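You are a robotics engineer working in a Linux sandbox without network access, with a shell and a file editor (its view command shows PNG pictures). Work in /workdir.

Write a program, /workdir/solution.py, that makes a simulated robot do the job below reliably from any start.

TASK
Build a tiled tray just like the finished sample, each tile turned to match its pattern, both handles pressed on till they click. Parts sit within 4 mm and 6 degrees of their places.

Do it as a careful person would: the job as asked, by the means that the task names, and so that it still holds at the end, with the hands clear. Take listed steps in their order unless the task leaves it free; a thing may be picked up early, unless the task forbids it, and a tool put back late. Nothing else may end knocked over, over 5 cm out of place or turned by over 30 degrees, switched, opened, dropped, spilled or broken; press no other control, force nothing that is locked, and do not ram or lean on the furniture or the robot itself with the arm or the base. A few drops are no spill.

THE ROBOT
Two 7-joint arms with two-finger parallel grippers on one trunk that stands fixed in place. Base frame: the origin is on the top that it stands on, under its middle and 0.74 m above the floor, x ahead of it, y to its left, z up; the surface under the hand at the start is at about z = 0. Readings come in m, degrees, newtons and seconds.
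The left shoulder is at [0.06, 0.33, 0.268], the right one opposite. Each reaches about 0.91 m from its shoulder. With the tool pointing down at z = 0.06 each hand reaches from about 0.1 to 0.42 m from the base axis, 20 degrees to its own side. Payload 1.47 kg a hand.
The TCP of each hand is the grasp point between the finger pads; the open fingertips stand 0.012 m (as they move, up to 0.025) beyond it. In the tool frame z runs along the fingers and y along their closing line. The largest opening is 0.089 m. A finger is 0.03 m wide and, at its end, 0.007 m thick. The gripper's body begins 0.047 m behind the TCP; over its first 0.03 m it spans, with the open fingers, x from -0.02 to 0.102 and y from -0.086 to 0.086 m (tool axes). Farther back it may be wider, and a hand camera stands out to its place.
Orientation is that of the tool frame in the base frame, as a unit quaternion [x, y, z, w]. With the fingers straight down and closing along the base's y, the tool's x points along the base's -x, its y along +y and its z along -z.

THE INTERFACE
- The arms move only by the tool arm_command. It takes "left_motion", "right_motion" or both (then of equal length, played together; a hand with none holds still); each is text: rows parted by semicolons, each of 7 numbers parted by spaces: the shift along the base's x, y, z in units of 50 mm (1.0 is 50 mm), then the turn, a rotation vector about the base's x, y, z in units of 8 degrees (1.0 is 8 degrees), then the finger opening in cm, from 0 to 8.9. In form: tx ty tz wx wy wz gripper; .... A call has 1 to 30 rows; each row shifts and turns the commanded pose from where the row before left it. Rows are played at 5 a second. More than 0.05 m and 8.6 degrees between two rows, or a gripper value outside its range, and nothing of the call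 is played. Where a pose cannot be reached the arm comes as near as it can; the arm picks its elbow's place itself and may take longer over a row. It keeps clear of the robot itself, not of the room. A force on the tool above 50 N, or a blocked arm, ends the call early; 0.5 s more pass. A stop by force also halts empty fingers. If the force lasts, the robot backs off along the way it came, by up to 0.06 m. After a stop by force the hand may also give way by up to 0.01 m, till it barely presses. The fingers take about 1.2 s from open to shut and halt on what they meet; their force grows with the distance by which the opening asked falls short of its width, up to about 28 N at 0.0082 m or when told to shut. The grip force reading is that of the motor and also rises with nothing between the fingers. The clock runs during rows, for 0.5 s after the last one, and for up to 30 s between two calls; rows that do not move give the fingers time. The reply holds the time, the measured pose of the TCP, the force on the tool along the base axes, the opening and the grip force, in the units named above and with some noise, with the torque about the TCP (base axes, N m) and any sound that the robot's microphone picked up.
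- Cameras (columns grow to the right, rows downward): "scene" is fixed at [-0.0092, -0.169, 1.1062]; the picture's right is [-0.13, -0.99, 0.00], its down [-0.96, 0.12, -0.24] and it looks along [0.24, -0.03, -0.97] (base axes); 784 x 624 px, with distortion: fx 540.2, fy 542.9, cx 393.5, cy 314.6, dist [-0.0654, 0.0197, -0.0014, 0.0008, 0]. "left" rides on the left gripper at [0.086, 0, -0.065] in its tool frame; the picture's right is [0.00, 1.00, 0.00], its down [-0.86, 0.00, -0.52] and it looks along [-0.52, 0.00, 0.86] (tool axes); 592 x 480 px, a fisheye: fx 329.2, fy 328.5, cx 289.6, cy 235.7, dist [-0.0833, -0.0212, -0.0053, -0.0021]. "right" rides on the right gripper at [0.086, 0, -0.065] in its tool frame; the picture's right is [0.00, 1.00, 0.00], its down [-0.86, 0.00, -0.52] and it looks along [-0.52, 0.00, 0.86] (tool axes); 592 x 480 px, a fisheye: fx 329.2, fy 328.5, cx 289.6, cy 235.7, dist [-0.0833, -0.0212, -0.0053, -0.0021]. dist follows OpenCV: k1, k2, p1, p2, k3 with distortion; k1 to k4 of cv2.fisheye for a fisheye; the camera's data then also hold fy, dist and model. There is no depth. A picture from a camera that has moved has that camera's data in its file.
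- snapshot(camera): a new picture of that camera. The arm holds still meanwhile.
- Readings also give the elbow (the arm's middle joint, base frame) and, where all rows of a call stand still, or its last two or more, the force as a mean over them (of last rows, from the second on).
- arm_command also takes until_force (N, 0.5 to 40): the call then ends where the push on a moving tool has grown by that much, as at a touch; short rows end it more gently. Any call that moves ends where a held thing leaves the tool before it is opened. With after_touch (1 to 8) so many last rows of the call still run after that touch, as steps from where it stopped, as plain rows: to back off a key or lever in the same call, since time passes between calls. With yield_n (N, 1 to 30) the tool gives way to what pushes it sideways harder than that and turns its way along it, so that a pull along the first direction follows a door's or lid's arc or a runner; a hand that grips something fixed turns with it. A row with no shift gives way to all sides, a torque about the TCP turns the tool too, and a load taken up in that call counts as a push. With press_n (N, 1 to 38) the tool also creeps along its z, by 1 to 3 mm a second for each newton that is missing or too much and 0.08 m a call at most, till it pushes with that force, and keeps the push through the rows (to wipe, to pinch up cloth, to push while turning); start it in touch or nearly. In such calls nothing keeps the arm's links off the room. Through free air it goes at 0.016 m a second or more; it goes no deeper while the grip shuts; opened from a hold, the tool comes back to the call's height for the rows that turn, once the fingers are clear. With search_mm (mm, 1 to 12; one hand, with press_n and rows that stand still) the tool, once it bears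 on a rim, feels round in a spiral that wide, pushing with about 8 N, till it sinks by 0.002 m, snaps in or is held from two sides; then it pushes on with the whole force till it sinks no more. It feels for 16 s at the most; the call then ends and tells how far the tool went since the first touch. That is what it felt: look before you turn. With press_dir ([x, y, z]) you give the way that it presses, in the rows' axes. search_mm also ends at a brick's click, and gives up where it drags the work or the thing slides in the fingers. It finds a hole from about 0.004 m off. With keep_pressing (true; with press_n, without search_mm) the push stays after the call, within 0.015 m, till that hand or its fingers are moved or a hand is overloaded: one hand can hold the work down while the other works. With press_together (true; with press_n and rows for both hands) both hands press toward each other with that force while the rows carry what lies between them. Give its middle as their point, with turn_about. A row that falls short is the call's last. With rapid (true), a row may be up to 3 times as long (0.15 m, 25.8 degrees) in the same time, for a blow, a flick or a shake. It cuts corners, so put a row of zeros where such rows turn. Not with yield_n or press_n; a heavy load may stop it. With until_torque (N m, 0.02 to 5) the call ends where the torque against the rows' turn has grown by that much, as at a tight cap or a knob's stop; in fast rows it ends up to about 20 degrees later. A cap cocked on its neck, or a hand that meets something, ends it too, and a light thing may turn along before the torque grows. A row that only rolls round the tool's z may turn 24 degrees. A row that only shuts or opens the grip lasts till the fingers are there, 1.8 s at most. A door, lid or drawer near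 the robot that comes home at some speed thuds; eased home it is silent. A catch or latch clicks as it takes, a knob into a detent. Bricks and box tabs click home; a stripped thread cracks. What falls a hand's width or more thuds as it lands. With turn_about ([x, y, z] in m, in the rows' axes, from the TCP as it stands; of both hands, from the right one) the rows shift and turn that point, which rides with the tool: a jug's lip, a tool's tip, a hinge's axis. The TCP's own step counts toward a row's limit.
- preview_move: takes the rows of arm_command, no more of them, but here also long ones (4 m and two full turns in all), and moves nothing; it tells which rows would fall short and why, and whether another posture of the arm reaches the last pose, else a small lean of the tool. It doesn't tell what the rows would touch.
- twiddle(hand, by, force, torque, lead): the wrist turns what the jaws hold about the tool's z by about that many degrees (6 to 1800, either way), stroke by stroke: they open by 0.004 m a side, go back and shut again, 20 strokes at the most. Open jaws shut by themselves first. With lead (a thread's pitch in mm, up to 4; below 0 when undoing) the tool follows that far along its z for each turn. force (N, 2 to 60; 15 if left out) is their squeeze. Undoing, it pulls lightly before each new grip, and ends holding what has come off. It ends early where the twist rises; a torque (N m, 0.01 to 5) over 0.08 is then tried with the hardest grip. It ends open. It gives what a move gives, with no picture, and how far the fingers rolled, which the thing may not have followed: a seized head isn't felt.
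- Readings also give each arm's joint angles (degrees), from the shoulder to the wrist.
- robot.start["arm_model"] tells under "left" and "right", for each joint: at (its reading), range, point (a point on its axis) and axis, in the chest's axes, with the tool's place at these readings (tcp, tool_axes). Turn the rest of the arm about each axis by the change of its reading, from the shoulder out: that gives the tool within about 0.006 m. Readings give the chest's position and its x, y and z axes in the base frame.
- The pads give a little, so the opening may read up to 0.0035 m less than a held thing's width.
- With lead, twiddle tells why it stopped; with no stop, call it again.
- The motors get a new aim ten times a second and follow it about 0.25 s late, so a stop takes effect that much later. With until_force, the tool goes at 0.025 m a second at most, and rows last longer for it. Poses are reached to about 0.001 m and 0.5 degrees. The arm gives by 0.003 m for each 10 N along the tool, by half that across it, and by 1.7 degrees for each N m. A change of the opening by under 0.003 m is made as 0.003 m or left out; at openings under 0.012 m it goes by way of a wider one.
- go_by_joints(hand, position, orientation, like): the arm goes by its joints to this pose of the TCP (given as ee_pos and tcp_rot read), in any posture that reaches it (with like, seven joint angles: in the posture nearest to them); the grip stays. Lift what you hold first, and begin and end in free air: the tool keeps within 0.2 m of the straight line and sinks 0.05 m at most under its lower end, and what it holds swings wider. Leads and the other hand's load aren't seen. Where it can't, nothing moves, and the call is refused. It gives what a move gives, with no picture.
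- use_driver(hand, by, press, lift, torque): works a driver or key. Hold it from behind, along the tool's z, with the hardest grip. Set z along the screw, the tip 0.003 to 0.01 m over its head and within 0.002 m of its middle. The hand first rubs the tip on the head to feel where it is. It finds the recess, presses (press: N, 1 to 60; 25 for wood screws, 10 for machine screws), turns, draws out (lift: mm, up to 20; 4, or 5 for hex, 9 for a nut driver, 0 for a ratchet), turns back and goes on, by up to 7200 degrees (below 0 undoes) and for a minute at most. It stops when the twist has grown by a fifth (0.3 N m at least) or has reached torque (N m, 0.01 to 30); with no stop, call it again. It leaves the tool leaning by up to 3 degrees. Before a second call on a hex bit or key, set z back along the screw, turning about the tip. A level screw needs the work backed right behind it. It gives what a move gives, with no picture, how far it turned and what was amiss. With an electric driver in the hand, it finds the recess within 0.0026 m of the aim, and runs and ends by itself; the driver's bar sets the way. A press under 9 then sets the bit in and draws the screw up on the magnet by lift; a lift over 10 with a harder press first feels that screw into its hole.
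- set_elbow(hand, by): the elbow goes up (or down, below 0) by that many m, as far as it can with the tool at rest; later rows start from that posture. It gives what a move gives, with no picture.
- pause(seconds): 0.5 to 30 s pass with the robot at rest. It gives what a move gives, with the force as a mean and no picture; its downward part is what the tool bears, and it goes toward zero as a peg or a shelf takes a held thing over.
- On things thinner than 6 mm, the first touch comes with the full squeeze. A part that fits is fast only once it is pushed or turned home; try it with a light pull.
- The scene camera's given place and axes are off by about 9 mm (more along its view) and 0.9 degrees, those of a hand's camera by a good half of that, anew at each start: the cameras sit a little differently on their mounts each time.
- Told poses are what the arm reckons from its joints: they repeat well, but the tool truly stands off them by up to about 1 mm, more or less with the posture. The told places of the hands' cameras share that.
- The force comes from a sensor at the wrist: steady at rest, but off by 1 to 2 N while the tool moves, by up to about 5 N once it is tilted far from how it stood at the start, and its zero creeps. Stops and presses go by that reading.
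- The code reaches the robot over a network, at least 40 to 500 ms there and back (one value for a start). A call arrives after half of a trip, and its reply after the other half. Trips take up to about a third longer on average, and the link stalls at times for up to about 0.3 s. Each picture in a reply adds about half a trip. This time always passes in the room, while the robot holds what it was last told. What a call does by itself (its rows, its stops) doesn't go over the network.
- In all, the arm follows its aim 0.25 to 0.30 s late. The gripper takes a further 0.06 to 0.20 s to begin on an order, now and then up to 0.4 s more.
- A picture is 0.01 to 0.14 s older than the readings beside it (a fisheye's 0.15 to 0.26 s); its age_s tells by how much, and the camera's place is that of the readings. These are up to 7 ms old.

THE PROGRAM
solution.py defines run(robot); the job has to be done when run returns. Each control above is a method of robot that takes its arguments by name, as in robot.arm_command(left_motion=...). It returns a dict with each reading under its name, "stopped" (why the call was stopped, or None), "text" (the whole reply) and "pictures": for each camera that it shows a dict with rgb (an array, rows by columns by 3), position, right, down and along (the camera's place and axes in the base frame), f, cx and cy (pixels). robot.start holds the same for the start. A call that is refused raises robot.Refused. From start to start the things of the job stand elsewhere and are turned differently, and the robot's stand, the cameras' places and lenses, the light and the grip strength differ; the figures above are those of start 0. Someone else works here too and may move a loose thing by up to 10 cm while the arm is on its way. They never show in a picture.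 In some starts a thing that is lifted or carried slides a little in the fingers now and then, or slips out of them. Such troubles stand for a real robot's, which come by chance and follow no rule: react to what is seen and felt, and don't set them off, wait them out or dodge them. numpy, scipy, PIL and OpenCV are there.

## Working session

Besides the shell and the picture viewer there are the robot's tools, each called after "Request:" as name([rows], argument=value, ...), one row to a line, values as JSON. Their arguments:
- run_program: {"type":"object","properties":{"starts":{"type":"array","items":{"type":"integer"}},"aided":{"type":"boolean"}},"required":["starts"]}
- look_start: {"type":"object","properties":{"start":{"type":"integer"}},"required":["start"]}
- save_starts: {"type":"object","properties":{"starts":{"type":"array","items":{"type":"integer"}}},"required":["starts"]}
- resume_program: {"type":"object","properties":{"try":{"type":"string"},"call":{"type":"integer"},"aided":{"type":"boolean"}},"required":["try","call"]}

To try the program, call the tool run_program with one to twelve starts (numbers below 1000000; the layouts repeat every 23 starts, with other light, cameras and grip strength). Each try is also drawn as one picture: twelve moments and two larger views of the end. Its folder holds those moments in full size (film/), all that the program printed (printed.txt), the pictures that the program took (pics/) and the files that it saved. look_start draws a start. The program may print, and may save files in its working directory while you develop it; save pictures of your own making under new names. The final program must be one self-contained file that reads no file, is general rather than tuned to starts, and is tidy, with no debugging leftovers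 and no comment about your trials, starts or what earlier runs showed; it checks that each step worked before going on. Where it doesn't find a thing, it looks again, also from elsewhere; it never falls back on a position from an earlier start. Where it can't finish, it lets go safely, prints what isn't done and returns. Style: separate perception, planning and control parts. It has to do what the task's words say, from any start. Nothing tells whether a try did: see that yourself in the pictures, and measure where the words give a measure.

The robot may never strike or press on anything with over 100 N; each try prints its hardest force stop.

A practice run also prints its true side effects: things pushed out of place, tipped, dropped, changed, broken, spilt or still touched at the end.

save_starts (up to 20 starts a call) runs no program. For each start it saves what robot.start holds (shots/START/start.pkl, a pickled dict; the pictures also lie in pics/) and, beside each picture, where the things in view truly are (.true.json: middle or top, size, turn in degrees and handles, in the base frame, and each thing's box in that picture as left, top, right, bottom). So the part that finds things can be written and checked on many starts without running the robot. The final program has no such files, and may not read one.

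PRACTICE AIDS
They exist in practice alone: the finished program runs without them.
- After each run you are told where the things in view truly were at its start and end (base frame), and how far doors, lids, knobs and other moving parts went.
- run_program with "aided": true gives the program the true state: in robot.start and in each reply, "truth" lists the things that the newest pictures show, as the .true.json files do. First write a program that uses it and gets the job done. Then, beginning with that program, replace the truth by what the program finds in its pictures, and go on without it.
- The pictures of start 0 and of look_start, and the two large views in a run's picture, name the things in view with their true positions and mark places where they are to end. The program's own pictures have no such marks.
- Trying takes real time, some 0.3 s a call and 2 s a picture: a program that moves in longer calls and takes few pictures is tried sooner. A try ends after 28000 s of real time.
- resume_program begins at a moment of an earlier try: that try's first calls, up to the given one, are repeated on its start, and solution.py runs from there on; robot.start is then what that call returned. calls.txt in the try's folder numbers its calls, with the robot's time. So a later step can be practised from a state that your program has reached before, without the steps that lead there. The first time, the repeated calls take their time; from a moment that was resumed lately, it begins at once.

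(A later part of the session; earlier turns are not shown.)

```bash
cd /workdir; cat src/c_see.py src/c_shape.py
```

```text
# ======================================================================================
# Perception: pictures, tiles and the cameras' mounts
# ======================================================================================

NOMINAL_MOUNT = shift(.08625, 0, -.0647) @ turn(Y, -31.13 * DEG) @ turn(Z, 90 * DEG)
TILE_GRID = grid(np.arange(100) - 49.5, np.arange(100) - 49.5) * 0.5 * MM
BRIGHTNESS_AND_HUE = np.float32([[.33, .33, .33], [.7, -.7, 0], [.4, .4, -.8]]).T


class Camera:
    """What is learnt of a hand's camera: how it sits on the tool, and the colour in which it shows the bench."""

    def __init__(self):
        self.mount = NOMINAL_MOUNT
        self.white = np.ones(3, np.float32)
        self.calibrated = False


class View:
    """A picture of a hand's fisheye camera, with the pose of the tool when it was taken."""

    def __init__(self, picture, camera, position, opening):
        self.picture, self.camera, self.focal = picture, camera, picture["f"]
        self.rgb = picture["rgb"].astype(np.float32) / 255
        axes = Rotation.from_matrix(np.array([picture["right"], picture["down"], picture["along"]]).T).as_matrix()
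        self.tool = shift(*position)
        self.tool[:3, :3] = axes @ NOMINAL_MOUNT[:3, :3].T
        self.gripper = Part(gripper_kind(opening), self.tool)

    @property
    def eye(self):
        return (self.tool @ self.camera.mount)[:3, 3]

    def project(self, points, mount=None):
        local = apply(inverse(self.tool @ (self.camera.mount if mount is None else mount)), points)
        radius = norm(local[..., :2]) + 1e-12
        angle = np.minimum(np.arctan2(radius, local[..., 2]), 1.2)
        scale = angle * np.polyval([*self.picture["dist"][::-1], 1], angle ** 2) / radius
        lens = self.picture
        return local[..., :2] * scale[..., None] * (lens["f"], lens["fy"]) + (lens["cx"], lens["cy"])

    def colours_at(self, pixels):
        """Colours at a 2-D array of pixels, relative to the bench's colour."""
        rgb = cv2.remap(self.rgb, np.float32(pixels), None, cv2.INTER_LINEAR, borderMode=cv2.BORDER_REPLICATE)
        return rgb / self.camera.white

    def colours(self, points):
        return self.colours_at(self.project(points))

    def sees(self, points, others=()):
        """Whether points lie in the picture, hidden neither by the gripper nor by other parts."""
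        pixels = self.project(points)
        height, width = self.rgb.shape[:2]
        seen = ((pixels > 4) & (pixels < (width - 5, height - 5))).all(-1)
        seen &= norm(pixels - (self.picture["cx"], self.picture["cy"])) < 0.87 * self.focal
        for part in (self.gripper, *others):
            if seen.any():
                seen[seen] = ~hidden_by(part, self.eye, points[seen])
        return seen


def hidden_by(part, eye, points):
    eye, points = apply(inverse(part.pose), eye), apply(inverse(part.pose), points)
    low, high = np.minimum(points.min(0), eye), np.maximum(points.max(0), eye)
    hidden = np.zeros(len(points), bool)
    for solid in part.kind.solids:
        if (solid.corners.min(0) < high).all() and (solid.corners.max(0) > low).all():
            hidden |= solid.hides(eye, points)
    return hidden


class Doubt:
    """How far a pose may be off: standard deviations along and about the axes of a frame."""

    def __init__(self, shifts_mm, turns_degrees, frame=None):
        self.spread = np.r_[np.array(shifts_mm) * MM, np.array(turns_degrees) * DEG]
        self.frame = frame

    def frame_for(self, part):
        return flat_pose(*part.pose[:3, 3], yaw_of(part.pose)) if self.frame is None else self.frame

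    def motions(self, frame, points):
        """How points move for each of the six unknowns, taken in standard deviations: [n, 6, 3]."""
        axes = frame[:3, :3].T
        turns = np.cross(axes, (points - frame[:3, 3])[:, None])
        return np.concatenate([np.broadcast_to(axes, turns.shape), turns], 1) * self.spread[:, None]

    def change(self, frame, unknowns):
        step = unknowns * self.spread
        return frame @ pose(step[:3], step[3:]) @ inverse(frame)


def flat_doubt(shift_mm, turn_degrees):
    """For a thing that lies level at a known height."""
    return Doubt((shift_mm, shift_mm, 0.4), (0.1, 0.1, turn_degrees))


def tile_evidence(view, tile, doubt, frame, blur, others):
    """Normal equations for the move that fits a tile's pattern to a picture, and how well it matches; None if hidden.

    Glare and shadows change the pattern's contrast from spot to spot, so only fine detail is compared, and locally.
    """
    points = apply(tile.pose, TILE_GRID)
    seen = np.kron(view.sees(points[2::4, 2::4], others), np.ones((4, 4), np.uint8))
    seen = np.float32(cv2.erode(seen, np.ones((5, 5)), borderValue=0, iterations=2)[::2, ::2, None])
    if seen.mean() < 0.35 or (view.eye - tile.pose[:3, 3]) @ tile.pose[:3, 2] < 0:
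        return None
    spread = np.hypot(0.9 * norm(view.eye - tile.pose[:3, 3]) / view.focal / (0.5 * MM), blur)
    face = cv2.GaussianBlur(tile.kind.face, (0, 0), spread, borderType=cv2.BORDER_REPLICATE)
    shown = cv2.GaussianBlur(view.colours(points), (0, 0), blur, borderType=cv2.BORDER_REPLICATE)

    def around(values, reach):
        sums = cv2.GaussianBlur(np.float32(np.dstack([values * seen, seen])), (0, 0), reach, borderType=cv2.BORDER_CONSTANT)
        return sums[..., :-1] / (sums[..., -1:] + 1e-6)

    def detail(values):
        return (values - around(values, 1 + 0.8 * spread)) * seen

    def product(a, b):
        return around(dot(a, b)[..., None], 3 + spread)

    expected, shown = detail(face[::2, ::2]), detail(shown[::2, ::2])
    tint = np.linalg.lstsq(expected.reshape(-1, 3), shown.reshape(-1, 3), rcond=None)[0]
    tinted = expected @ tint
    contrast = np.maximum(product(tinted, shown) / (product(tinted, tinted) + 1e-6), 0.05)
    rest = shown - contrast * tinted
    noise = product(rest, rest)
    slopes = np.stack([g[::2, ::2] @ tint * contrast for g in np.gradient(face, 0.5 * MM, axis=(0, 1))], 2)
    points = points[::2, ::2].reshape(-1, 3)
    motions, sight = doubt.motions(frame, points) @ tile.pose[:3, :3], (points - view.eye) @ tile.pose[:3, :3]
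    slides = motions[..., :2] - motions[..., 2:] * (sight[:, :2] / sight[:, 2:])[:, None]
    effects = np.moveaxis(detail(-(slides @ slopes.reshape(-1, 2, 3)).reshape(50, 50, 18)).reshape(50, 50, 6, 3), 2, 0)
    weighted = (effects / (25 * noise + 2 * noise.mean() + 1e-6)).reshape(6, -1)
    expected, shown = expected @ BRIGHTNESS_AND_HUE, shown @ BRIGHTNESS_AND_HUE
    energy = product(expected, expected) * seen
    likeness = product(shown, expected) / np.sqrt((product(shown, shown) + 1e-5) * (energy + 1e-6))
    return weighted @ effects.reshape(6, -1).T, weighted @ rest.ravel(), np.average(likeness, weights=energy)


def fit_tile(views, tile, doubt, others=()):
    """Moves a tile till its pattern matches the nearest pictures of it. Gives the tile and how well it matches."""
    frame, moved, unknowns, middle = doubt.frame_for(tile), tile, np.zeros(6), tile.pose[:3, 3]
    views = sorted(views, key=lambda view: norm(view.eye - middle) + (not view.sees(middle[None], others)[0]))[:4]
    for blur in (6, 4, 2.5, 1.5, 1.2, 1.2):
        evidence = list(filter(None, (tile_evidence(view, moved, doubt, frame, blur, others) for view in views)))
        if not evidence:
            return tile, 0.0
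        firmness, pulls, matches = zip(*evidence)
        unknowns += np.linalg.solve(sum(firmness) + np.eye(6), sum(pulls) - unknowns)
        moved = Part(tile.kind, doubt.change(frame, unknowns) @ tile.pose)
    return moved, max(matches)


def tile_guesses(view, centre, reach):
    """Tiles whose pattern roughly shows within reach of a point, at that point's height; the likeliest first."""
    step = 2.5 * MM
    count = int((reach + 0.03) / step)
    fine = (np.arange(-2 * count, 2 * count) + 0.5) * step / 2
    faces = [(kind, quarter, np.ascontiguousarray(np.rot90(cv2.resize(kind.face[5:-5, 5:-5], (18, 18),
              interpolation=cv2.INTER_AREA), quarter))) for kind in TILES for quarter in range(4)]
    guesses = []
    for yaw in np.arange(0, 90, 11.25) * DEG:
        frame = flat_pose(*centre, yaw)
        plane = view.colours(apply(frame, grid(fine, fine)))
        plane = cv2.resize(plane, None, fx=0.5, fy=0.5, interpolation=cv2.INTER_AREA)
        scores = np.array([cv2.matchTemplate(plane, face, cv2.TM_CCOEFF_NORMED) for _, _, face in faces])
        best = scores.max(0)
        for i, j in np.argwhere((best > 0.45) & (best == cv2.dilate(best, np.ones((9, 9))))):
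            kind, quarter, _ = faces[scores[:, i, j].argmax()]
            place = frame @ flat_pose((i + 9 - count) * step, (j + 9 - count) * step, 0, quarter * np.pi / 2)
            if norm(place[:3, 3] - centre) < reach:
                guesses.append((best[i, j], Part(kind, place)))
    return apart([tile for _, tile in sorted(guesses, key=lambda guess: -guess[0])], 0.015)


def apart(parts, distance):
    """The parts that keep a distance from all kept before them."""
    kept = []
    for part in parts:
        if all(norm(part.pose[:2, 3] - other.pose[:2, 3]) > distance for other in kept):
            kept.append(part)
    return kept


GOOD_TILE_MATCH = 0.78


def find_tiles(view, centre, reach):
    """The tiles that lie level within reach of a point, at that point's height."""
    fits = [fit_tile([view], guess, flat_doubt(5, 10)) for guess in tile_guesses(view, centre, reach)]
    return apart([tile for tile, match in sorted(fits, key=lambda fit: -fit[1]) if match > GOOD_TILE_MATCH], 0.04)


def calibrate(camera, views, centre):
    """Finds the mount for which the tiles about a point lie in the same places in all views. Tells whether it is sure."""
    sightings = []
    for view in views:
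        sightings += [(view, tile) for tile in find_tiles(view, centre, 0.2)]
    for _ in range(2):
        if len(sightings) < 12:
            return False
        tiles = apart([tile for _, tile in sightings], 0.04)
        places = np.array([tile.pose[:3, 3] for tile in tiles])
        owners = [norm(places - tile.pose[:3, 3]).argmin() for _, tile in sightings]
        pixels = [view.project(tile.pose[:3, 3]) for view, tile in sightings]

        def mount_of(unknowns):
            return NOMINAL_MOUNT @ pose(unknowns[:3], unknowns[3:6])

        def misses(unknowns):
            mount = mount_of(unknowns)
            points = np.c_[unknowns[7:].reshape(-1, 2), np.full(len(tiles), TILE_ON_RACK + unknowns[6])]
            seen = {view: view.project(points, mount) for view in views}
            errors = [seen[view][owner] - pixel for (view, _), owner, pixel in zip(sightings, owners, pixels)]
            return np.r_[np.ravel(errors), unknowns[:7] / np.array([.02, .02, .02, .04, .04, .04, .001])]

        found = least_squares(misses, np.r_[np.zeros(7), places[:, :2].ravel()], x_scale=MM, loss="soft_l1", f_scale=0.4)
        camera.mount = mount_of(found.x)
        errors = norm(found.fun[:-7].reshape(-1, 2))
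        places[:, :2], places[:, 2] = found.x[7:].reshape(-1, 2), TILE_ON_RACK
        fits = [(view, *fit_tile([view], Part(tile.kind, flat_pose(*places[owner], yaw_of(tile.pose))), flat_doubt(2, 3)))
                for (view, tile), owner, error in zip(sightings, owners, errors) if error < 3]
        sightings = [(view, tile) for view, tile, match in fits if match > GOOD_TILE_MATCH]
    turn_doubt = 0.5 * np.sqrt(np.diag(np.linalg.pinv(found.jac.T @ found.jac))[3:6].max())
    return len(sightings) >= 12 and np.median(errors) < 0.8 and turn_doubt < 0.1 * DEG


def bench_colour(views):
    """The commonest bright colour of the bench's top."""
    samples = []
    for view in views:
        points = grid(np.arange(0.1, 0.72, 0.01), view.eye[1] + np.arange(-0.3, 0.3, 0.01))
        samples.append((view.colours(points) * view.camera.white)[view.sees(points)])
    samples = np.vstack(samples)
    return np.median(samples[samples.sum(1) > np.quantile(samples.sum(1), 0.45)], axis=0)


# ======================================================================================
# Perception: wooden parts and handles, by their outlines
# ======================================================================================

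def colour_level(colour, rgb):
    """Rises by about 1 from the bench into a part of that colour, and is above 0 only within one."""
    redness = np.log((rgb[..., 0] + 0.03) / (rgb[..., 1] + 0.03))
    if colour == "black":
        return np.minimum(np.log(0.36 / (rgb.max(-1) + 0.03)) / 0.6, (0.45 - redness) / 0.12)
    return np.minimum((redness - (0.3 if colour == "dark wood" else 0.12)) / 0.16, 2.2)


def outline_points(view, part, fellows, others):
    """Points on a part's outline that a view shows against something unlike it; its fellows move with it.

    Gives them with their outward normals, with whether the bare bench shows beside them, and with whether
    it would show on both sides if the part and its fellows were not there.
    """
    eye = apply(inverse(part.pose), view.eye)
    edges, normals = (np.concatenate(found) for found in zip(*(solid.outline(eye) for solid in part.kind.plain)))
    spans = norm(unit(edges[:, 0] - eye) - unit(edges[:, 1] - eye)) * view.focal
    counts = np.ceil((spans - 2.5) / 6).astype(int)
    shares = np.array([(step + 0.5) / count for count in counts for step in range(count)])[:, None]
    edges, normals = np.repeat(edges, counts, 0), np.repeat(normals, counts, 0) @ part.pose[:3, :3].T
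    points = apply(part.pose, edges[:, 0] + shares * (edges[:, 1] - edges[:, 0]))
    beside, within = (points + normals * pixels * norm(points - view.eye)[:, None] / view.focal for pixels in (2.5, -3))
    ground, under = (view.eye + (spots - view.eye) * (view.eye[2] + 3 * MM) / np.maximum(view.eye[2] - spots[:, 2:], 0.01)
                     for spots in (beside, within))
    rest = [other for other in fellows + others if other is not part]
    keep = view.sees(beside, rest) & view.sees(ground, [part] + [o for o in rest if o.kind.colour == part.kind.colour])
    on_bench = view.sees(ground[keep], rest)
    return points[keep], normals[keep], on_bench, on_bench & view.sees(under[keep], others)


class Profiles:
    """The pictures across the expected outlines of some parts, from inside to outside.

    Offsets count in pixels, or in strides of a given length where the pixels are finer.
    """

    def __init__(self, views, parts, others, doubt, frame, reach, stride):
        self.offsets = np.arange(-2 * reach - 9, 2 * reach + 10) / 2
        outlines = [(view, part, *outline_points(view, part, parts, others)) for view in views for part in parts]
        rows = [self._sample(*outline, doubt, frame, stride) for outline in outlines if len(outline[2])]
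        self.count = sum(len(row[0]) for row in rows)
        if rows:
            self.effects, self.steps, self.slopes, self.noise, self.weights = (np.concatenate(column) for column in zip(*rows))

    def _sample(self, view, part, points, normals, on_bench, telling, doubt, frame, stride):
        pixels = view.project(points)
        along = unit(view.project(points + 0.1 * MM * np.cross(normals, unit(points - view.eye))) - pixels)
        across = along[:, ::-1] * (1, -1)
        gain = dot(view.project(points + 0.1 * MM * normals) - pixels, across) / (0.1 * MM)
        strides = np.sign(gain) * np.maximum(abs(gain) * stride, 1)
        across, gain = across * strides[:, None], gain / strides
        lines = pixels[:, None] + self.offsets[:, None] * across[:, None]
        rgb = np.mean([view.colours_at(lines + aside * along[:, None]) for aside in (-1.2, 0, 1.2)], 0)
        level = colour_level(part.kind.colour, rgb)
        if part.kind in RAILS:      # with a sheen on it, dark wood is as pale as light wood
            level[on_bench] = colour_level("light wood", rgb)[on_bench]
        inside, outside = np.roll(level, 4, 1), np.roll(level, -4, 1)
        steps = np.clip(inside - outside, 0, 1) * np.clip(1 + 2 * np.maximum(inside, np.roll(level, 9, 1)), 0, 1)
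        steps[:, :9] = steps[:, -4:] = 0
        effects = dot(doubt.motions(frame, points), normals[:, None]) * gain[:, None]
        noise = np.where(normals[:, 2] < -0.05, 2.0, 0.5)   # an edge that faces downward borders on its own shadow
        return effects, steps, norm(np.gradient(rgb ** 2.2, axis=1)), noise, np.where(telling, 1, 0.15)

    def search(self, unknowns, scale):
        """The change of the unknowns, among random ones, that puts most of the outline on a step in colour."""
        tries = np.random.default_rng(0).normal(size=(2500, 6)) * scale * np.linspace(0, 1.6, 2500)[:, None] ** 0.5
        blur = 0.5 + 0.15 * scale * np.sqrt(np.mean(np.sum(self.effects ** 2, 1)))
        steps = cv2.GaussianBlur(self.steps * np.clip(self.slopes / 0.1, 0.1, 1), (0, 1), 2 * blur).ravel()
        width = len(self.offsets)
        columns = np.clip(np.round(2 * tries @ self.effects.T) + width // 2, 0, width - 1).astype(int)
        support = steps[columns + np.arange(self.count) * width] @ self.leverage().sum(1)
        return tries[np.argmax(support * (1 - 0.01 * np.sum((tries + unknowns) ** 2, 1)))]

    def leverage(self):
        """Each point's share in fixing each of the unknowns that matter."""
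        squares = self.effects ** 2
        squares = squares[:, squares.max(0) > 0.15 * np.median(np.sort(squares.max(0))[-3:])] * self.weights[:, None]
        return squares / squares.sum(0)

    def refine(self, unknowns):
        """The change of the unknowns that puts the outline on the sharpest edges nearby."""
        evidence = self.slopes * self.steps * np.exp(-(self.offsets / 3) ** 2)
        rows, peak = np.arange(self.count), np.clip(evidence.argmax(1), 1, len(self.offsets) - 2)
        before, top, after = (self.slopes[rows, peak + k] for k in (-1, 0, 1))
        found = self.offsets[peak] + np.clip((after - before) / (4 * np.maximum(2 * top - before - after, 1e-6)), -.4, .4)
        trust, change = self.weights * self.steps[rows, peak] * np.minimum(top / 0.06, 1) / self.noise ** 2 / 4, np.zeros(6)
        for scale in (4, 2, 1, 1):
            weights = trust / (1 + ((found - self.effects @ change) / (scale * self.noise)) ** 2)
            weighted = self.effects.T * weights
            change = np.linalg.solve(weighted @ self.effects + np.eye(6), weighted @ found - unknowns)
        return change

    def match(self):
        """The share of the outline that lies on a step in colour, for the unknown that is worst supported."""
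        hits = self.steps[:, abs(self.offsets) <= 1].max(1)
        return (hits @ self.leverage()).min()


def fit_outlines(views, parts, doubt, others=()):
    """Moves some parts as one till their outlines match the pictures. Gives the change and how well they match."""
    frame, coarse = doubt.frame_for(parts[0]), 0.7 * MM
    others = [other for other in others if other not in parts]

    def fit(searches):
        unknowns = np.zeros(6)
        for scale, stride in [(scale, coarse) for scale in searches] + [(0, coarse), (0, 0), (0, 0), (None, coarse)]:
            change = doubt.change(frame, unknowns)
            moved = [Part(part.kind, change @ part.pose) for part in parts]
            profiles = Profiles(views, moved, others, doubt, frame, int(50 * (scale or 0)) + 3, stride)
            if profiles.count < 15:
                return np.eye(4), 0.0
            if scale is None:
                return change, profiles.match()
            unknowns += profiles.search(unknowns, scale) if scale else profiles.refine(unknowns)

    near = fit(())
    if near[1] > 0.88:
        return near
    far = fit((1, 0.7, 0.25))
    return far if far[1] > near[1] + 0.03 else near


def footprint_guesses(views, model, area, others, count):
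    """Where a resting part's footprint stands out in its colour, within an area of the bench; the likeliest first."""
    step, half = 3 * MM, 52
    points = grid(*(np.arange(low - half * step, high + half * step, step) for low, high in area.T), model.pose[2, 3])
    shown, seen = 0, 0.2
    for view in views:
        ground = (view.eye + (points - view.eye) * view.eye[2] / (view.eye[2] - model.pose[2, 3]))[..., :2]
        sees = cv2.resize(np.float32(view.sees(points[1::3, 1::3], others)), points.shape[1::-1])
        sees *= ((ground > area[0]) & (ground < area[1])).all(-1)
        shown = shown + sees * np.clip(0.3 + colour_level(model.kind.colour, view.colours(points)), 0, 1)
        seen = seen + sees
    shown = np.float32(shown / seen)
    models, scores = [Part(model.kind, turn(Z, yaw) @ model.pose) for yaw in np.arange(0, 360, 4) * DEG], []
    for turned in models:
        inside = np.zeros((2 * half + 1, 2 * half + 1), np.float32)
        for solid in turned.kind.plain:
            hull = cv2.convexHull(np.int32((apply(turned.pose, solid.corners)[:, 1::-1] / step + half) * 16))
            cv2.fillConvexPoly(inside, hull, 1, shift=4)
        inside = cv2.erode(inside, np.ones((2, 2)))
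        around = cv2.dilate(inside, np.ones((9, 9))) - cv2.dilate(inside, np.ones((5, 5)))
        scores.append(cv2.matchTemplate(shown, inside / inside.sum() - around / around.sum(), cv2.TM_CCORR))
    scores, points = np.array(scores), points[half:-half, half:-half]
    best = scores.max(0)
    peaks = np.argwhere((best > 0.2) & (best == cv2.dilate(best, np.ones((7, 7)))))
    return apart([Part(model.kind, shift(*points[i, j, :2]) @ models[scores[:, i, j].argmax()].pose)
                  for i, j in sorted(peaks, key=lambda peak: -best[tuple(peak)])[:20 * count]], 0.015)[:count]


# ======================================================================================
# Perception: any loose part
# ======================================================================================

ANY_LIE = Doubt((3, 3, 3), (4, 2.5, 2))


def rolls_of(kind):
    """The turns about its length in which a part can rest, the usual ones first."""
    return np.array((0, 95, -95) if kind is HANDLE else (0, 90, -90, 180) if kind in RAILS else (0,)) * DEG


def good_match(kind):
    return {"glaze": GOOD_TILE_MATCH, "black": 0.6}.get(kind.colour, 0.7)


def fit_part(views, part, doubt, others):
    """Moves a part till it matches the pictures. Gives a new part and how well it matches."""
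    others = [other for other in others if other is not part]
    if part.kind in TILES:
        return fit_tile(views, part, doubt, others)
    change, match = fit_outlines(views, [part], doubt, others)
    return Part(part.kind, change @ part.pose), match


def levels_under(part, others):
    """The heights of the level tops that a part may rest on."""
    tops = [(other, apply(other.pose, other.kind.plain[0].corners)[:, 2].max())
            for other in others if other.kind in (RACK, BOARD, *TILES)]
    return [0.0] + [top for other, top in tops if box_gaps(np.append(part.pose[:2, 3], top), *boxes_of([other])).min() < 0.015]


def meet(part, others):
    """Whether a part would take up room that others have."""
    cores = [apply(part.pose @ solid.frame, list(itertools.product(
        *(np.linspace(3 * MM - half, half - 3 * MM, int(half / 0.007) + 2) for half in solid.half)))) for solid in part.kind.plain]
    return bool(others) and box_gaps(np.vstack(cores), *boxes_of(others, pins=False)).min() < 0


def fit_loose(views, part, others):
    """Fits a part in any lie, but takes it to rest flat where that suits the pictures as well."""
    others = [other for other in others if other is not part]
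    free, match = fit_part(views, part, ANY_LIE, others)
    level = flat_pose(*free.pose[:3, 3], yaw_of(free.pose))
    flat = min((Part(part.kind, level @ turn(X, roll)).resting(height)
                for roll in rolls_of(part.kind) for height in levels_under(free, others)),
               key=lambda model: np.ptp(model.corners() - free.corners(), axis=0).max()
               + gap_between(model.pose, free.pose)[0] + meet(model, others))
    if abs(flat.corners() - free.corners()).max() < 10 * MM and (part.kind not in TILES or tilt_of(free.pose) < 6 * DEG):
        flat, flat_match = fit_part(views, flat, flat_doubt(2, 1.5), others)
        if flat_match > match - 0.1:
            return flat, flat_match
    return free, match


def find_shapes(views, kind, wanted, area, others):
    """Up to so many rails, handles or bottoms. Unusual lies are tried only if some are still missing."""
    found, rolls = [], rolls_of(kind)
    usual = rolls[:2 if kind is HANDLE else 1]
    for tried, height, surety in ((usual, 0, 0.17), (rolls, 0, 0.05), (rolls, 8 * MM, 0.05), (rolls, 0.02, 0.05)):
        if len(found) == wanted:
            break
        around, models = others + found, [Part(kind, turn(X, roll)).resting(height) for roll in tried]
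        fits = [fit_loose(views, guess, around) if height else fit_part(views, guess, flat_doubt(4, 2.5), around)
                for model in models for guess in footprint_guesses(views, model, area, around, 3 * wanted + 4)]
        for part, match in sorted(fits, key=lambda fit: -fit[1]):
            if match > good_match(kind) + surety and len(found) < wanted and not meet(part, others + found):
                found.append(part)
    return found


def all_tiles(views, others):
    """The twelve tiles or as many as the pictures show, wherever they lie."""
    fits, tiles = [], []
    for view in views:
        for guess in tile_guesses(view, np.append(view.eye[:2], TILE_ON_RACK), 0.3):
            if all(norm(guess.pose[:2, 3] - tile.pose[:2, 3]) > 0.02 for tile, match in fits if match > 0.9):
                rough, match = fit_tile([view], guess, Doubt((5, 5, 4), (3, 3, 10)), others)
                fits += [fit_loose(views, rough, others)] if match > GOOD_TILE_MATCH else []
        tiles = apart([tile for tile, match in sorted(fits, key=lambda fit: -fit[1]) if match > GOOD_TILE_MATCH], 0.03)
        if len(tiles) >= 12:
            break
    return tiles


def rack_middle(tiles):
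    """The y of the middle one of the rack's three slats, from the tiles on them."""
    ys = np.array([tile.pose[1, 3] for tile in tiles])
    slats = np.round((ys - np.median(ys)) / 0.085)
    return np.median(ys - 0.085 * slats)
```

```bash
cd /workdir; cat tb.sh trf.sh t70.py pins.py; ls runs | tail -30; cat t77.py
```

```text
#!/bin/bash
# tb.sh run [lines]: lines before each trouble
grep -B${2:-4} '^>>> Setb' runs/$1/trace.txt | cut -c1-${3:-170}
tr () 
{ 
    awk "/#$2 /,/#$3 /" runs/$1/trace.txt | sed 's/ q\[[^]]*\]//; s/{.until_force.: /u/' | cut -c1-${4:-150}
}
import pickle,sys,re,numpy as np
from scipy.spatial.transform import Rotation as R
for run in sys.argv[1:]:
    log=pickle.load(open(f'runs/{run}/log.pkl','rb')); out=''
    def tq(c):
        name,kw,r=log[c]; h='left' if 'left_motion' in kw else 'right'
        return R.from_quat(r[h+'_tcp_rot']).inv().apply(r[h+'_torque'])[1], r['stopped']
    for l in open(f'runs/{run}/trace.txt'):
        if l.startswith('FILL'): kind=l[5]+l.split()[2][0]
        if l.startswith('PICK'): al=l.split('along')[1].split()[0]
        m=re.match(r'\s+#(\d+)',l)
        if m: c=int(m.group(1))
        if l.startswith('MOUNT') and kind[1]!='t': out+=f'\n   {kind}#{c} a{al}:'
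        if 'hole <' in l:
            v=[float(x) for x in l.split('[')[1].split(']')[0].split()]; e=l.split('[')[0].split()[-1]
            t,s=tq(c); t0,_=tq(c-1)
            if e=='1': out+=' %s%.1f%s(%.0f)'%('T' if 'touch' in l else '',v[2],'' if s else '*',(t-t0)*100)
        if 'feel <slip_on' in l:
            v=[float(x) for x in l.split('[')[1].split(']')[0].split()];out+=' [%.1f %.0f]'%(v[2],(tq(c)[0]-t0)*100)
    print(run,out)
import sys,re
for run in sys.argv[1:]:
    out=''; kind=''
    for l in open(f'runs/{run}/trace.txt'):
        if l.startswith('FILL'): kind=l[5]+l.split()[2][0]
        m=re.match(r'\s+#(\d+)',l)
        if m: c=m.group(1)
        if l.startswith('MOUNT'): out+=f' |{kind}#{c}:'
        if l.startswith('WIDEN'): out+=' WIDEN'
        if 'gap_for <' in l: out+=' g'+l.split()[-1]
        v=[float(x) for x in l.split('[')[1].split(']')[0].split()] if 'hole <' in l or 'feel <' in l or 'middle <' in l else 0
        if 'hole <touch' in l: out+=' T%.1f'%v[2]
        if 'hole <find' in l: out+=' %.1f'%v[2]+'*'*(v[2]<-4)
        if 'middle <' in l: out+=' <%.1f %.1f %.1f>'%tuple(v)
        if 'feel <slip_on' in l or 'feel <lay' in l: out+=' (%.1f)'%v[2]
        if l.startswith('PRESS'): out+=' |P'
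        m=re.search(r"'until_force': ([34]0)|limit at (\d+)",l)
        if m: out+=' %sN'%(m.group(1) or m.group(2))
        if "'heard'" in l: out+=' ♪'+re.search(r"'heard': (.*?)[,}]",l).group(1)[:14]
        if l.startswith('>>> Setb'): out+=' !'+l[13:52].strip()
    print(run,out)
011_start4
012_start4
013_start12
014_start12
015_start14
015_start15
015_start17
015_start18
015_start7
016_start14
016_start17
016_start18
016_start23
016_start32
016_start42
016_start45
016_start7
017_start14
018_start14
018_start17
018_start24
018_start25
018_start26
018_start27
018_start28
018_start29
018_start32
018_start33
018_start42
018_start43
exec(open('/workdir/ld.py').read())
src=open('/workdir/src_018/c_see.py').read(); new_ev=tile_evidence
exec(src[src.index('def tile_evidence('):src.index('def fit_tile(')]); exec(src[src.index('def likeness('):src.index('def tile_guesses(')]); old_ev=tile_evidence
for name in sys.argv[1:]:
    vs,fits=load_run(name); calls=[c for n,c,f in fits if n=='take_stock']; res=[]
    for call in (calls[0],calls[len(calls)//2]):
        c,h,views=cell_at(name,call,'take_stock'); c.loose=[]
        if c.tray:
            for s in c.tray.tiles: s.part=None
        others=c.scenery(); tile_evidence=old_ev; true=all_tiles(views,others)
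        for view in views[:7]:
            for guess in tile_guesses(view, np.append(view.eye[:2], TILE_ON_RACK), 0.3):
                row=[]
                for tile_evidence in (old_ev,new_ev):
                    t,m=fit_tile([view], guess, Doubt((5, 5, 4), (3, 3, 10)), others)
                    row+=[m,any(k.kind is t.kind and norm(k.pose[:2,3]-t.pose[:2,3])<.008 and abs(wrap(yaw_of(k.pose)-yaw_of(t.pose)))<.1 for k in true)]
                res.append(row)
    res=np.array(res,float)
    for i in (0,2):
        ok=res[:,i+1]>0; print(name[9:],'old' if i==0 else 'new','true',ok.sum(),np.percentile(res[ok,i],(5,15,50)),(res[ok,i]>.78).sum(),(res[ok,i]>.7).sum(),'false',np.sort(res[~ok,i])[-5:],flush=True)
    _RC.clear()
```

```bash
cd /workdir; timeout 200 python pins.py 018_start14 018_start17 018_start24 018_start25 018_start26 018_start27 018_start28 018_start29 018_start32 018_start33 018_start42 018_start43 | sed 's/ |[cbf]t#[0-9]*: *\(([-0-9.]*) *\)*//g; s/ g5[0-9.]*//g' | cut -c1-1500
```

```text
018_start14  |lr#40: T1.9 T-5.1 -7.8* -8.0* <0.6 -0.3 -0.2> (-0.2) !a long rail is no longer where it was |lr#119: T-0.4 T-2.2 -0.5 -0.3 -1.0 -0.7 -0.8 0.2 -1.4 0.0 -7.1* -0.3 -0.6 -1.9 -1.7 -2.9 -3.0 -4.2* <-1.1 -1.4 -3.2> (12.7) (12.5) (13.0) (12.0) (11.2) (11.1) (11.1) (11.2) (11.1) (11.0) !the long rail does not go down on its p !could not find: tray bottom !the tray cannot be slid to a roomier pl !the tray cannot be slid to a roomier pl !the tray cannot be slid to a roomier pl !the tray cannot be slid to a roomier pl !the tray cannot be slid to a roomier pl !the tray cannot be slid to a roomier pl !the tray cannot be slid to a roomier pl !the tray cannot be slid to a roomier pl !the tray cannot be slid to a roomier pl
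018_start17  !a long rail is not in the right hand |lr#70: T-0.1 T-2.3 -0.6 -0.5 0.1 -7.2* -7.5* <0.4 -0.1 -0.2> (-0.0) |lr#153: T0.8 T0.5 -7.9* -8.4* <-0.5 -0.3 -0.7> (0.2)|bt#210: (0.8)|ct#242: (0.4) !a corner tile is not in the right hand|bt#306: (0.6)|ct#338: (0.6)g53.1!a flower tile is not in the right handg53.2g53.1|sr#484: T-0.2 T-0.6 -1.6 -6.8* -0.8 -0.7 -0.6 1.2 -0.3 2.6 2.1 3.0 -7.2* <-0.9 -0.1 -0.6> (0.6) |sr#555: T2.9 T1.4 -0.1 -1.6 -6.9* 0.6 -1.8 -2.0 2.3 1.3 3.2 1.3 3.9 5.0 2.3 3.9 3.9 1.8 3.6 0.5 1.5 !the short rail does not find its pin |sr#641: T-0.2 T-0.2 -6.3* 1.6 -0.8 2.8 1.2 -0.4 2.5 2.8 0.6 2.1 -1.1 2.4 1.9 !the right hand does not get to where it !a short rail is not in the right hand !the place of a short rail cannot be rea !the place of a short rail cannot be rea !the place of a short rail cannot be rea !the place of a short rail cannot be rea !the place of a short rail cannot be rea !the place of a short rail cannot be rea !the place of a short rail cannot be rea !the place of a short rail cannot be rea !the place of a short rail cannot be rea
018_start24  !a long rail is no longer where it was |lr#65: T0.2 T0.9 -7.0* -6.6* <-0.8 -0.3 -0.6> (0.3) |lr#104: T0.8 T1.1 0.1 0.1 0.2 -7.5* -7.7* <0.4 0.2 0.2> (0.0)|bt#169: (1.8)|ct#201: (0.3)|bt#234: (0.6)|ct#266: (0.4) WIDENg53.0g53.0g52.1|sr#393: T-0.5 T-2.3 -1.1 -7.3* 2.8 -0.8 -5.3* <-0.8 -0.5 0.3> (0.2) |sr#452: T-1.1 T0.3 -7.1* -5.9* <-1.7 0.0 0.2> (0.5) |h[#498: T3.3 T-3.3 -1.9 -1.1 -1.5 -1.0 -1.1 -1.8 -1.2 -1.1 -0.1 -2.6 -0.5 -0.1 -0.2 -0.6 -0.6 -5.3* 2.9 4.1 3.2 -6.8* <-3.0 -0.8 -0.6> (1.8) |h[#585: T0.6 T-0.2 -1.9 -2.0 -1.8 -7.7* 1.1 -2.3 0.6 2.1 -5.6* <-0.4 0.5 0.1> (1.3) |P 30N !the right hand does not get to where it |P 30N ♪'snap' |P 30N !the right hand does not get to where it |P 30N !the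 right hand does not get to where it
018_start25  |lr#61: T-1.5 T9.2 -7.6* -6.9* <-0.9 0.0 0.1> (0.3) |lr#100: T0.7 T11.8 -3.4 -7.3* -7.5* <-1.4 0.1 0.6> (0.1)!the corner tile does not sit in the fin!the corner tile does not sit in the fin!a corner tile is not in the left hand !a corner tile is not in the left hand!a corner tile is not in the left hand !a corner tile is not in the left hand!the corner tile does not sit in the fin|bt#576: (0.7)!a border tile is not in the left hand|ct#642: !a corner tile is not in the left hand!the corner tile does not sit in the fin!the corner tile does not sit in the fin|ct#786: !the corner tile does not sit in the fin|bt#843: (1.3)!the border tile does not sit in the fin|ct#934: (0.5)!the border tile cannot be brought to itg53.1g52.6!the flower tile does not sit in the fin!the flower tile does not sit in the fin WIDEN!the flower tile does not sit in the fin WIDENg53.5 !the fingers met something on their way !could not find: handle WIDEN !the fingers met something on their way WIDEN !the fingers met something on their way WIDEN WIDEN
018_start26  |lr#41: T0.3 T0.6 -7.2* -5.8* <-0.9 -0.1 -0.3> (0.6) |lr#80: T0.7 T1.4 -8.2* -7.2* <-0.4 -0.2 -0.3> (-0.1)|bt#139: (1.0)|ct#171: (0.4)|bt#203: (-0.0)!a corner tile is not in the left handg52.0g53.4g53.8g52.6|sr#384: T-0.5 T-0.4 -6.7* -6.7* <-0.8 -0.0 0.1> (0.0) |sr#453: T0.1 T0.7 -6.9* -5.5* <-0.7 -0.1 -0.5> (0.4) |h[#481: T0.1 T-0.1 -1.8 -6.9* -4.3* <-1.0 0.3 -0.0> (1.6) !a handle is not in the right hand |h[#572: T0.6 T-1.3 -1.8 -7.0* -1.9 -6.4* <-0.9 -0.1 -0.5> (3.3) |P 30N !the right hand does not get to where it |P 30N ♪'snap' |P 30N !the right hand does not get to where it |P 30N !the right hand does not get to where it
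018_start27  |lr#39: T0.6 T-1.3 -7.3* -7.1* <0.1 0.1 0.5> (0.2) |lr#78: T0.4 T-0.1 -0.0 -0.1 -0.1 -0.5 -1.2 -0.2 -1.2 -1.4 -0.7 -0.5 -1.9 -2.5 -1.0 -0.9 -0.8 -1.5 !the long rail does not find its pin |lr#157: T0.1 T-0.1 -0.1 -1.6 0.0 -0.6 0.0 0.0 -1.0 -0.1 -0.3 -1.1 -0.2 -1.6 -0.5 -1.2 -1.0 -1.1 !the long rail does not find its pin |lr#237: T-0.1 T-0.6 -0.0 -0.7 -1.0 -0.9 -1.3 -0.9 -1.5 -0.8 -1.1 -1.3 -0.7 -0.7 -1.6 -1.5 -0.7 -2.1 !the long rail does not find its pin |lr#318: T0.1 T-0.2 -1.1 -1.6 -1.0 -0.7 -0.1 -7.9* 0.3 -7.3* <-0.3 1.1 0.7> (0.1)|bt#390: (0.5)|ct#422: (0.4)|bt#455: (0.1)|ct#487: !a corner tile is not in the left handg52.8g53.8g53.7g53.7|sr#643: T0.2 T-0.3 -7.5* -6.5* <-0.7 0.2 0.7> (0.2) |sr#697: T-0.7 T-0.4 -7.5* 0.1 -6.5* <-0.4 0.2 0.8> (13.5) (13.2) (0.6) |h[#731: T0.9 T0.4 -2.4 -2.1 -7.6* -5.0* <-1.1 0.5 0.8> (2.9) !no hand can take a handle !no hand can take a handle !no hand can take a handle !no hand can take a handle !no hand can take a handle !no hand can take a handle !no hand can take a handle !no hand can take a handle !no hand can take a handle !no hand can take a handle |h[#983: T0.8 T-3.5 -6.7* -5.3* <-0.8 0.6 1.2> (3.0) |P 30N ♪'snap' |P 30N ♪'snap'
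018_start28  |lr#41: !a long rail is not in the right hand |lr#72: T0.1 T-1.1 -0.5 -0.1 -0.9 0.1 -1.0 -6.9* -6.8* <0.7 0.1 -0.0> (-0.1) |lr#156: T2.7 T-5.7 0.1 -0.1 -0.1 0.0 -1.4 -0.3 -8.2* -1.8 -6.6* <0.5 -0.5 -0.7> (0.7)!a corner tile is not in the right hand|bt#262: (0.9)|ct#306: (0.3)|bt#339: (1.1)|ct#373: (1.1)!a border tile is not in the right handg52.6g52.6g52.9|sr#524: T2.6 T-1.2 -1.7 -6.6* -0.7 -1.3 -1.1 -0.4 -5.2* <-0.9 -0.1 0.6> (0.5) |sr#600: T0.8 T-4.2 -0.5 -6.9* -0.4 3.6 -0.2 -8.0* <-0.6 0.5 1.2> (0.3) !no clear way for the right arm |h[#696: T3.5 T-5.8 -1.1 -1.1 -1.2 -1.3 -1.6 -1.8 -2.1 -2.1 -2.2 -2.3 -2.1 -2.2 -2.4 -2.2 -2.2 -2.0 !the handle does not find its pin |h[#774: T5.2 T-7.1 -0.5 -0.5 -0.7 -0.7 -0.8 -0.8 -0.8 -0.9 -1.0 -1.1 -1.0 -1.3 -1.2 -1.2 -1.2 -1.4 !the handle does not find its pin |h[#851: T2.5 T5.9 -8.3* -6.5* <-0.6 -0.1 -0.7> (1.5) |h[#897: !the handle does not sit in the fingers |h[#933: !the handle does not sit in the fingers !a handle is not in the right hand |h[#967: !the handle does not sit in the fingers |h[#1002: T1.3 T-3.3 -1.7 -2.2 -0.5 -0.9 -3.4 -1.2 -1.2 -1.8 -2.0 -7.1* -0.3 -1.4 -1.1 -0.6 -0.5 -1.6 -0.9 -1.2 -1.0 !the right hand does not get to where it |h[#1086: T-0.7 T-1.1 -1.3 -2.0 -1.5 -1.6 -8.2* 1.2 -1.9 -3.2 -1.7 2.2 -1.8 -1.8 2.0 -1.2 0.7 1.8 0.3 !the right hand does not get to where it |h[#1164: T0.7 T-2.9 -0.8 -1.0 -1.2 -1.2 -1.1 -1.1 -1.3 -1.3 -1.1 -1.4 -1.5 -0.7 -1.5 -1.7 -1.8 -1.3 !the handle does not find its pin |h[#12
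018_start29  |lr#42: T0.7 T2.0 -6.7* -5.4* <-0.5 0.1 0.4> (0.9) |lr#95: T0.9 T0.4 -1.1 -1.5 -2.0 -2.3 -7.8* -1.2 -6.4* <-1.3 -0.6 -0.9> (0.1)|bt#148: (0.8)|ct#182: (-0.2)|bt#214: (1.7)|ct#247: (0.6)g52.2g52.4g52.5|sr#353: T-0.7 T-0.9 0.0 0.1 -0.3 -0.1 -0.1 -0.3 -0.0 -1.6 -0.2 -0.6 -0.3 -1.0 -0.3 -0.7 -2.0 -0.8 !the short rail does not find its pin |sr#432: T-0.3 T-0.2 -6.8* -1.1 2.0 -1.6 0.7 1.3 2.6 2.5 1.2 -3.0 -1.3 -0.7 -2.7 0.6 1.9 !the right hand does not get to where it |sr#510: T-0.5 T-0.4 -1.1 -7.8* 2.5 -1.0 -0.9 1.2 0.9 -1.5 -6.9* <-0.5 -0.1 -0.7> (13.2) (0.0) |sr#591: T-0.1 T-1.7 -0.2 -0.3 -0.1 -0.2 0.1 -0.4 -0.3 -7.7* 1.6 0.2 1.5 2.4 2.7 3.1 3.0 1.9 2.5 3.0 1.9 0.1 1.8 0.7 0.4 1.9 !the short rail does not find its pin |sr#686: T-0.0 T-0.6 -0.7 -0.8 -1.8 -3.7 -0.7 -2.2 -7.3* 2.1 -5.9* <-0.8 0.3 -0.7> (10.6) (0.0) |h[#730: T3.2 T-3.9 -0.5 -0.6 -0.4 -1.1 -1.1 -1.3 -1.4 -1.1 -1.4 -1.7 -1.7 -1.8 -2.3 -1.1 -2.3 -1.9 !the handle does not find its pin |h[#808: T2.8 T-4.0 -0.8 -1.9 -1.7 -0.7 -1.8 -1.6 -2.4 -2.1 -1.9 -1.9 -1.8 -1.9 -2.1 -2.0 -2.2 -2.1 !the handle does not find its pin |h[#885: T3.5 T-3.5 -1.4 -1.7 -2.1 -1.3 -1.9 -2.3 -1.7 -2.0 -2.0 -2.2 -2.1 -2.2 -2.2 -1.8 -2.3 -2.7 !the handle does not find its pin |h[#962: T2.1 T-2.4 -0.5 -1.1 -1.6 -0.8 -0.8 -2.2 -1.6 -0.8 -0.8 -2.0 -1.8 -2.4 -0.7 -0.8 -1.2 -3.4 !the handle does not find its pin |h[#1039: T2.5 T-3.2 -1.1 -1.3 -1.4 -1.7 -1.9 -1.7 -1.7 -2.0 -1.8 -2.0 -2.3 -2.2 -2.6 -3.1 -3.1 -1.5 !the handle does not find its
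018_start32  |lr#41: T0.8 T0.5 -7.3* -8.1* <0.3 -0.2 -0.1> (0.5) |lr#69: T0.6 T-0.5 -8.6* -6.7* <-0.4 -0.3 -0.7> (0.4)|bt#142: (0.8)|ct#174: (-0.0)|bt#207: (0.7)|ct#239: (-0.4)g53.0g53.7g52.6|sr#365: T-0.0 T-1.6 -7.5* -4.4* <-0.6 0.0 0.1> (10.1) (0.8) |sr#421: T-0.1 T-0.2 -7.3* -1.3 -7.0* <-1.1 -0.1 -0.0> (11.2) (2.5) |h[#453: T0.4 T-1.8 -2.1 -8.6* 1.6 -3.4 1.4 -1.0 1.1 2.1 1.2 2.4 1.5 0.7 1.5 2.7 -1.3 -1.9 -2.3 -0.7 !the handle does not find its pin |h[#535: T2.0 T-2.1 -1.9 -7.5* -2.4 -2.0 -5.7* <-2.0 0.2 0.9> (3.2) |h[#592: T1.9 T-3.4 -0.7 -1.6 -0.6 -1.4 -1.4 -2.1 -2.3 -0.6 -1.3 -0.9 -0.8 -2.0 -0.7 -1.7 -1.1 -2.7 !the handle does not find its pin |h[#670: T1.6 T-2.0 -1.6 -1.6 -7.4* 1.9 1.2 -2.4 1.9 3.6 3.3 0.5 -1.4 -1.4 1.8 1.7 1.7 1.4 -3.5 1.4 2.2 !the handle does not find its pin |h[#753: T0.8 T-0.4 -7.7* 1.4 -2.8 -2.6 -6.7* <-1.0 0.5 1.2> (1.4) |P 30N !the right hand does not get to where it |P 30N ♪'snap' |P 30N ♪'snap' !the right hand does not get to where it |P 30N 40N 53N 40N 40N 52N !a handle does not click on
018_start33  |lr#42: T1.0 T-1.0 -7.6* -7.4* <-0.7 -0.0 0.3> (0.0) !a long rail is no longer where it was |lr#109: T1.6 T-0.1 -7.8* -0.5 -7.1* <-0.9 -0.2 -0.7> (0.3)|bt#156: (0.6)|ct#188: (0.1) !a corner tile is not in the right hand|bt#254: (0.4)|ct#286: (0.5)g52.7g52.9!a flower tile is not in the right hand !could not find: corner tile WIDEN!the flower tile does not sit in the fin WIDENg51.9|sr#548: T-0.9 T-1.2 -7.9* 2.2 -0.6 -4.4* <-1.8 0.0 0.5> (0.5) |sr#606: T0.3 T-0.8 -1.4 -7.1* 3.5 -1.0 2.9 -0.9 -1.5 -0.3 3.2 -0.8 1.3 -0.2 !the right hand does not get to where it |sr#678: T1.9 T0.6 -7.9* 0.4 -1.0 -1.6 -0.8 3.4 3.2 2.8 0.1 1.8 -5.9* <-0.7 -0.1 0.2> (1.6) |h[#724: T1.7 T-3.1 -2.3 -1.5 -1.2 -2.0 -1.9 -2.0 -1.5 -1.4 -2.0 -1.5 -1.5 -0.9 -0.4 -0.4 -1.9 -0.6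 !the handle does not find its pin |h[#802: T2.4 T-2.5 -1.9 -1.8 -1.5 -2.4 -1.2 -7.9* 0.1 0.6 -0.9 4.0 -7.2* <-2.5 -0.3 -1.5> (1.2) |h[#869: T1.9 T-3.2 -1.8 -1.2 -1.3 -6.9* 3.7 2.9 3.9 2.5 0.8 0.6 4.1 1.5 1.3 -0.3 1.8 4.5 2.7 4.5 -5.0* <-2.7 0.4 -0.7> (4.5) (1.5) |P 30N ♪'snap' |P 30N 40N 52N ♪'snap'
018_start42  |lr#41: T1.0 T0.8 -8.3* -8.7* <-0.6 -0.6 -2.0> (0.1) |lr#81: T0.5 T-0.4 -7.0* -0.8 -6.7* <-0.8 -0.2 -0.3> (-0.0)|bt#143: (0.5)|ct#175: (0.3)|bt#208: (0.3)|ct#240: (0.3)!the border tile cannot be brought to it !a border tile is not in the left hand WIDENg53.8g53.4g53.4|sr#420: T-0.1 T-1.1 -7.9* -7.0* <-0.8 -0.1 0.0> (0.1) |sr#473: T-0.4 T-0.2 -6.5* -4.4* <-0.8 -0.3 -0.4> (7.3) (6.0) (5.7) (0.9) |h[#525: T3.0 T-4.4 -1.1 -2.2 -1.3 -2.2 -2.2 -1.3 -3.5 -2.1 -1.7 -2.9 -1.6 -0.8 -1.1 -1.9 -1.9 -6.8* 3.2 2.8 -1.3 -0.3 1.6 -1.4 -0.1 1.5 -3.0 1.8 -0.5 -2.0 !the right hand does not get to where it |h[#629: T3.0 T-3.1 -0.8 -1.4 -0.9 -1.6 -1.6 -1.5 -1.4 -0.9 -1.5 -1.9 -1.8 -1.9 -1.6 -1.6 -1.6 -1.8 !the handle does not find its pin |h[#708: T1.7 T-2.4 -1.1 -1.5 -1.6 -2.0 -1.7 -2.2 -2.3 -6.6* 1.1 2.2 -0.2 1.9 0.2 -0.1 0.8 1.5 1.1 0.7 0.9 0.4 0.0 1.3 0.4 !the right hand does not get to where it |h[#802: T2.5 T-2.8 -0.5 -1.3 -1.8 -2.7 -2.2 -2.1 -1.2 -2.2 -2.1 -1.4 -6.8* -6.9* <-2.3 0.0 -0.3> (2.2) |h[#869: T-1.2 T7.7 -2.4 -3.4 -2.3 -1.4 -3.8 -2.4 -1.0 -2.7 -0.7 -1.6 -1.3 -1.3 -2.8 -0.9 -2.5 -0.7 !the handle does not find its pin |h[#947: T0.5 T-0.8 -1.8 -7.5* 1.4 0.2 -2.1 0.8 0.7 -0.2 -0.1 -1.8 1.4 0.5 1.3 3.0 !the right hand does not get to where it |h[#1021: T0.2 T-0.4 -0.9 -2.7 -1.4 -1.3 -7.3* -1.4 -1.6 -4.6* <-1.7 -1.2 -1.4> (3.1) |P 30N !the right hand does not get to where it |P 30N ♪'snap' |P 30N !the right hand does not get to where it |P 30N !the right hand does not get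 
018_start43  |lr#42: T0.7 T-0.6 -0.6 -0.6 -0.4 -7.9* -8.1* <-0.1 -0.6 -0.1> (0.2) |lr#87: T0.4 T-0.4 -7.8* -8.4* <0.0 -0.1 -0.2> (-0.0)!a border tile is not in the right hand|bt#179: (1.0)|ct#211: (1.3)|bt#243: (0.1)g52.2g53.0g53.0g51.2 WIDEN!the border tile cannot be brought to it|sr#404: T1.4 T7.5 -4.3* -3.7 0.7 -0.3 -0.1 0.2 -7.4* <-0.8 0.2 0.6> (0.6) |sr#468: T0.0 T-1.5 -1.4 -0.1 -0.6 -6.5* -6.7* <-1.0 0.6 0.4> (0.1) |h[#502: T3.0 T1.8 -8.6* -1.5 0.5 -0.4 -6.7* <-0.4 -0.1 0.0> (1.4) |h[#537: T1.1 T-0.7 -7.7* -2.2 0.2 -1.2 -1.6 -1.9 -2.1 -6.5* <-1.0 -0.2 -0.3> (1.6) |P 30N 40N ♪'snap' |P 30N 40N 54N ♪'snap'
```

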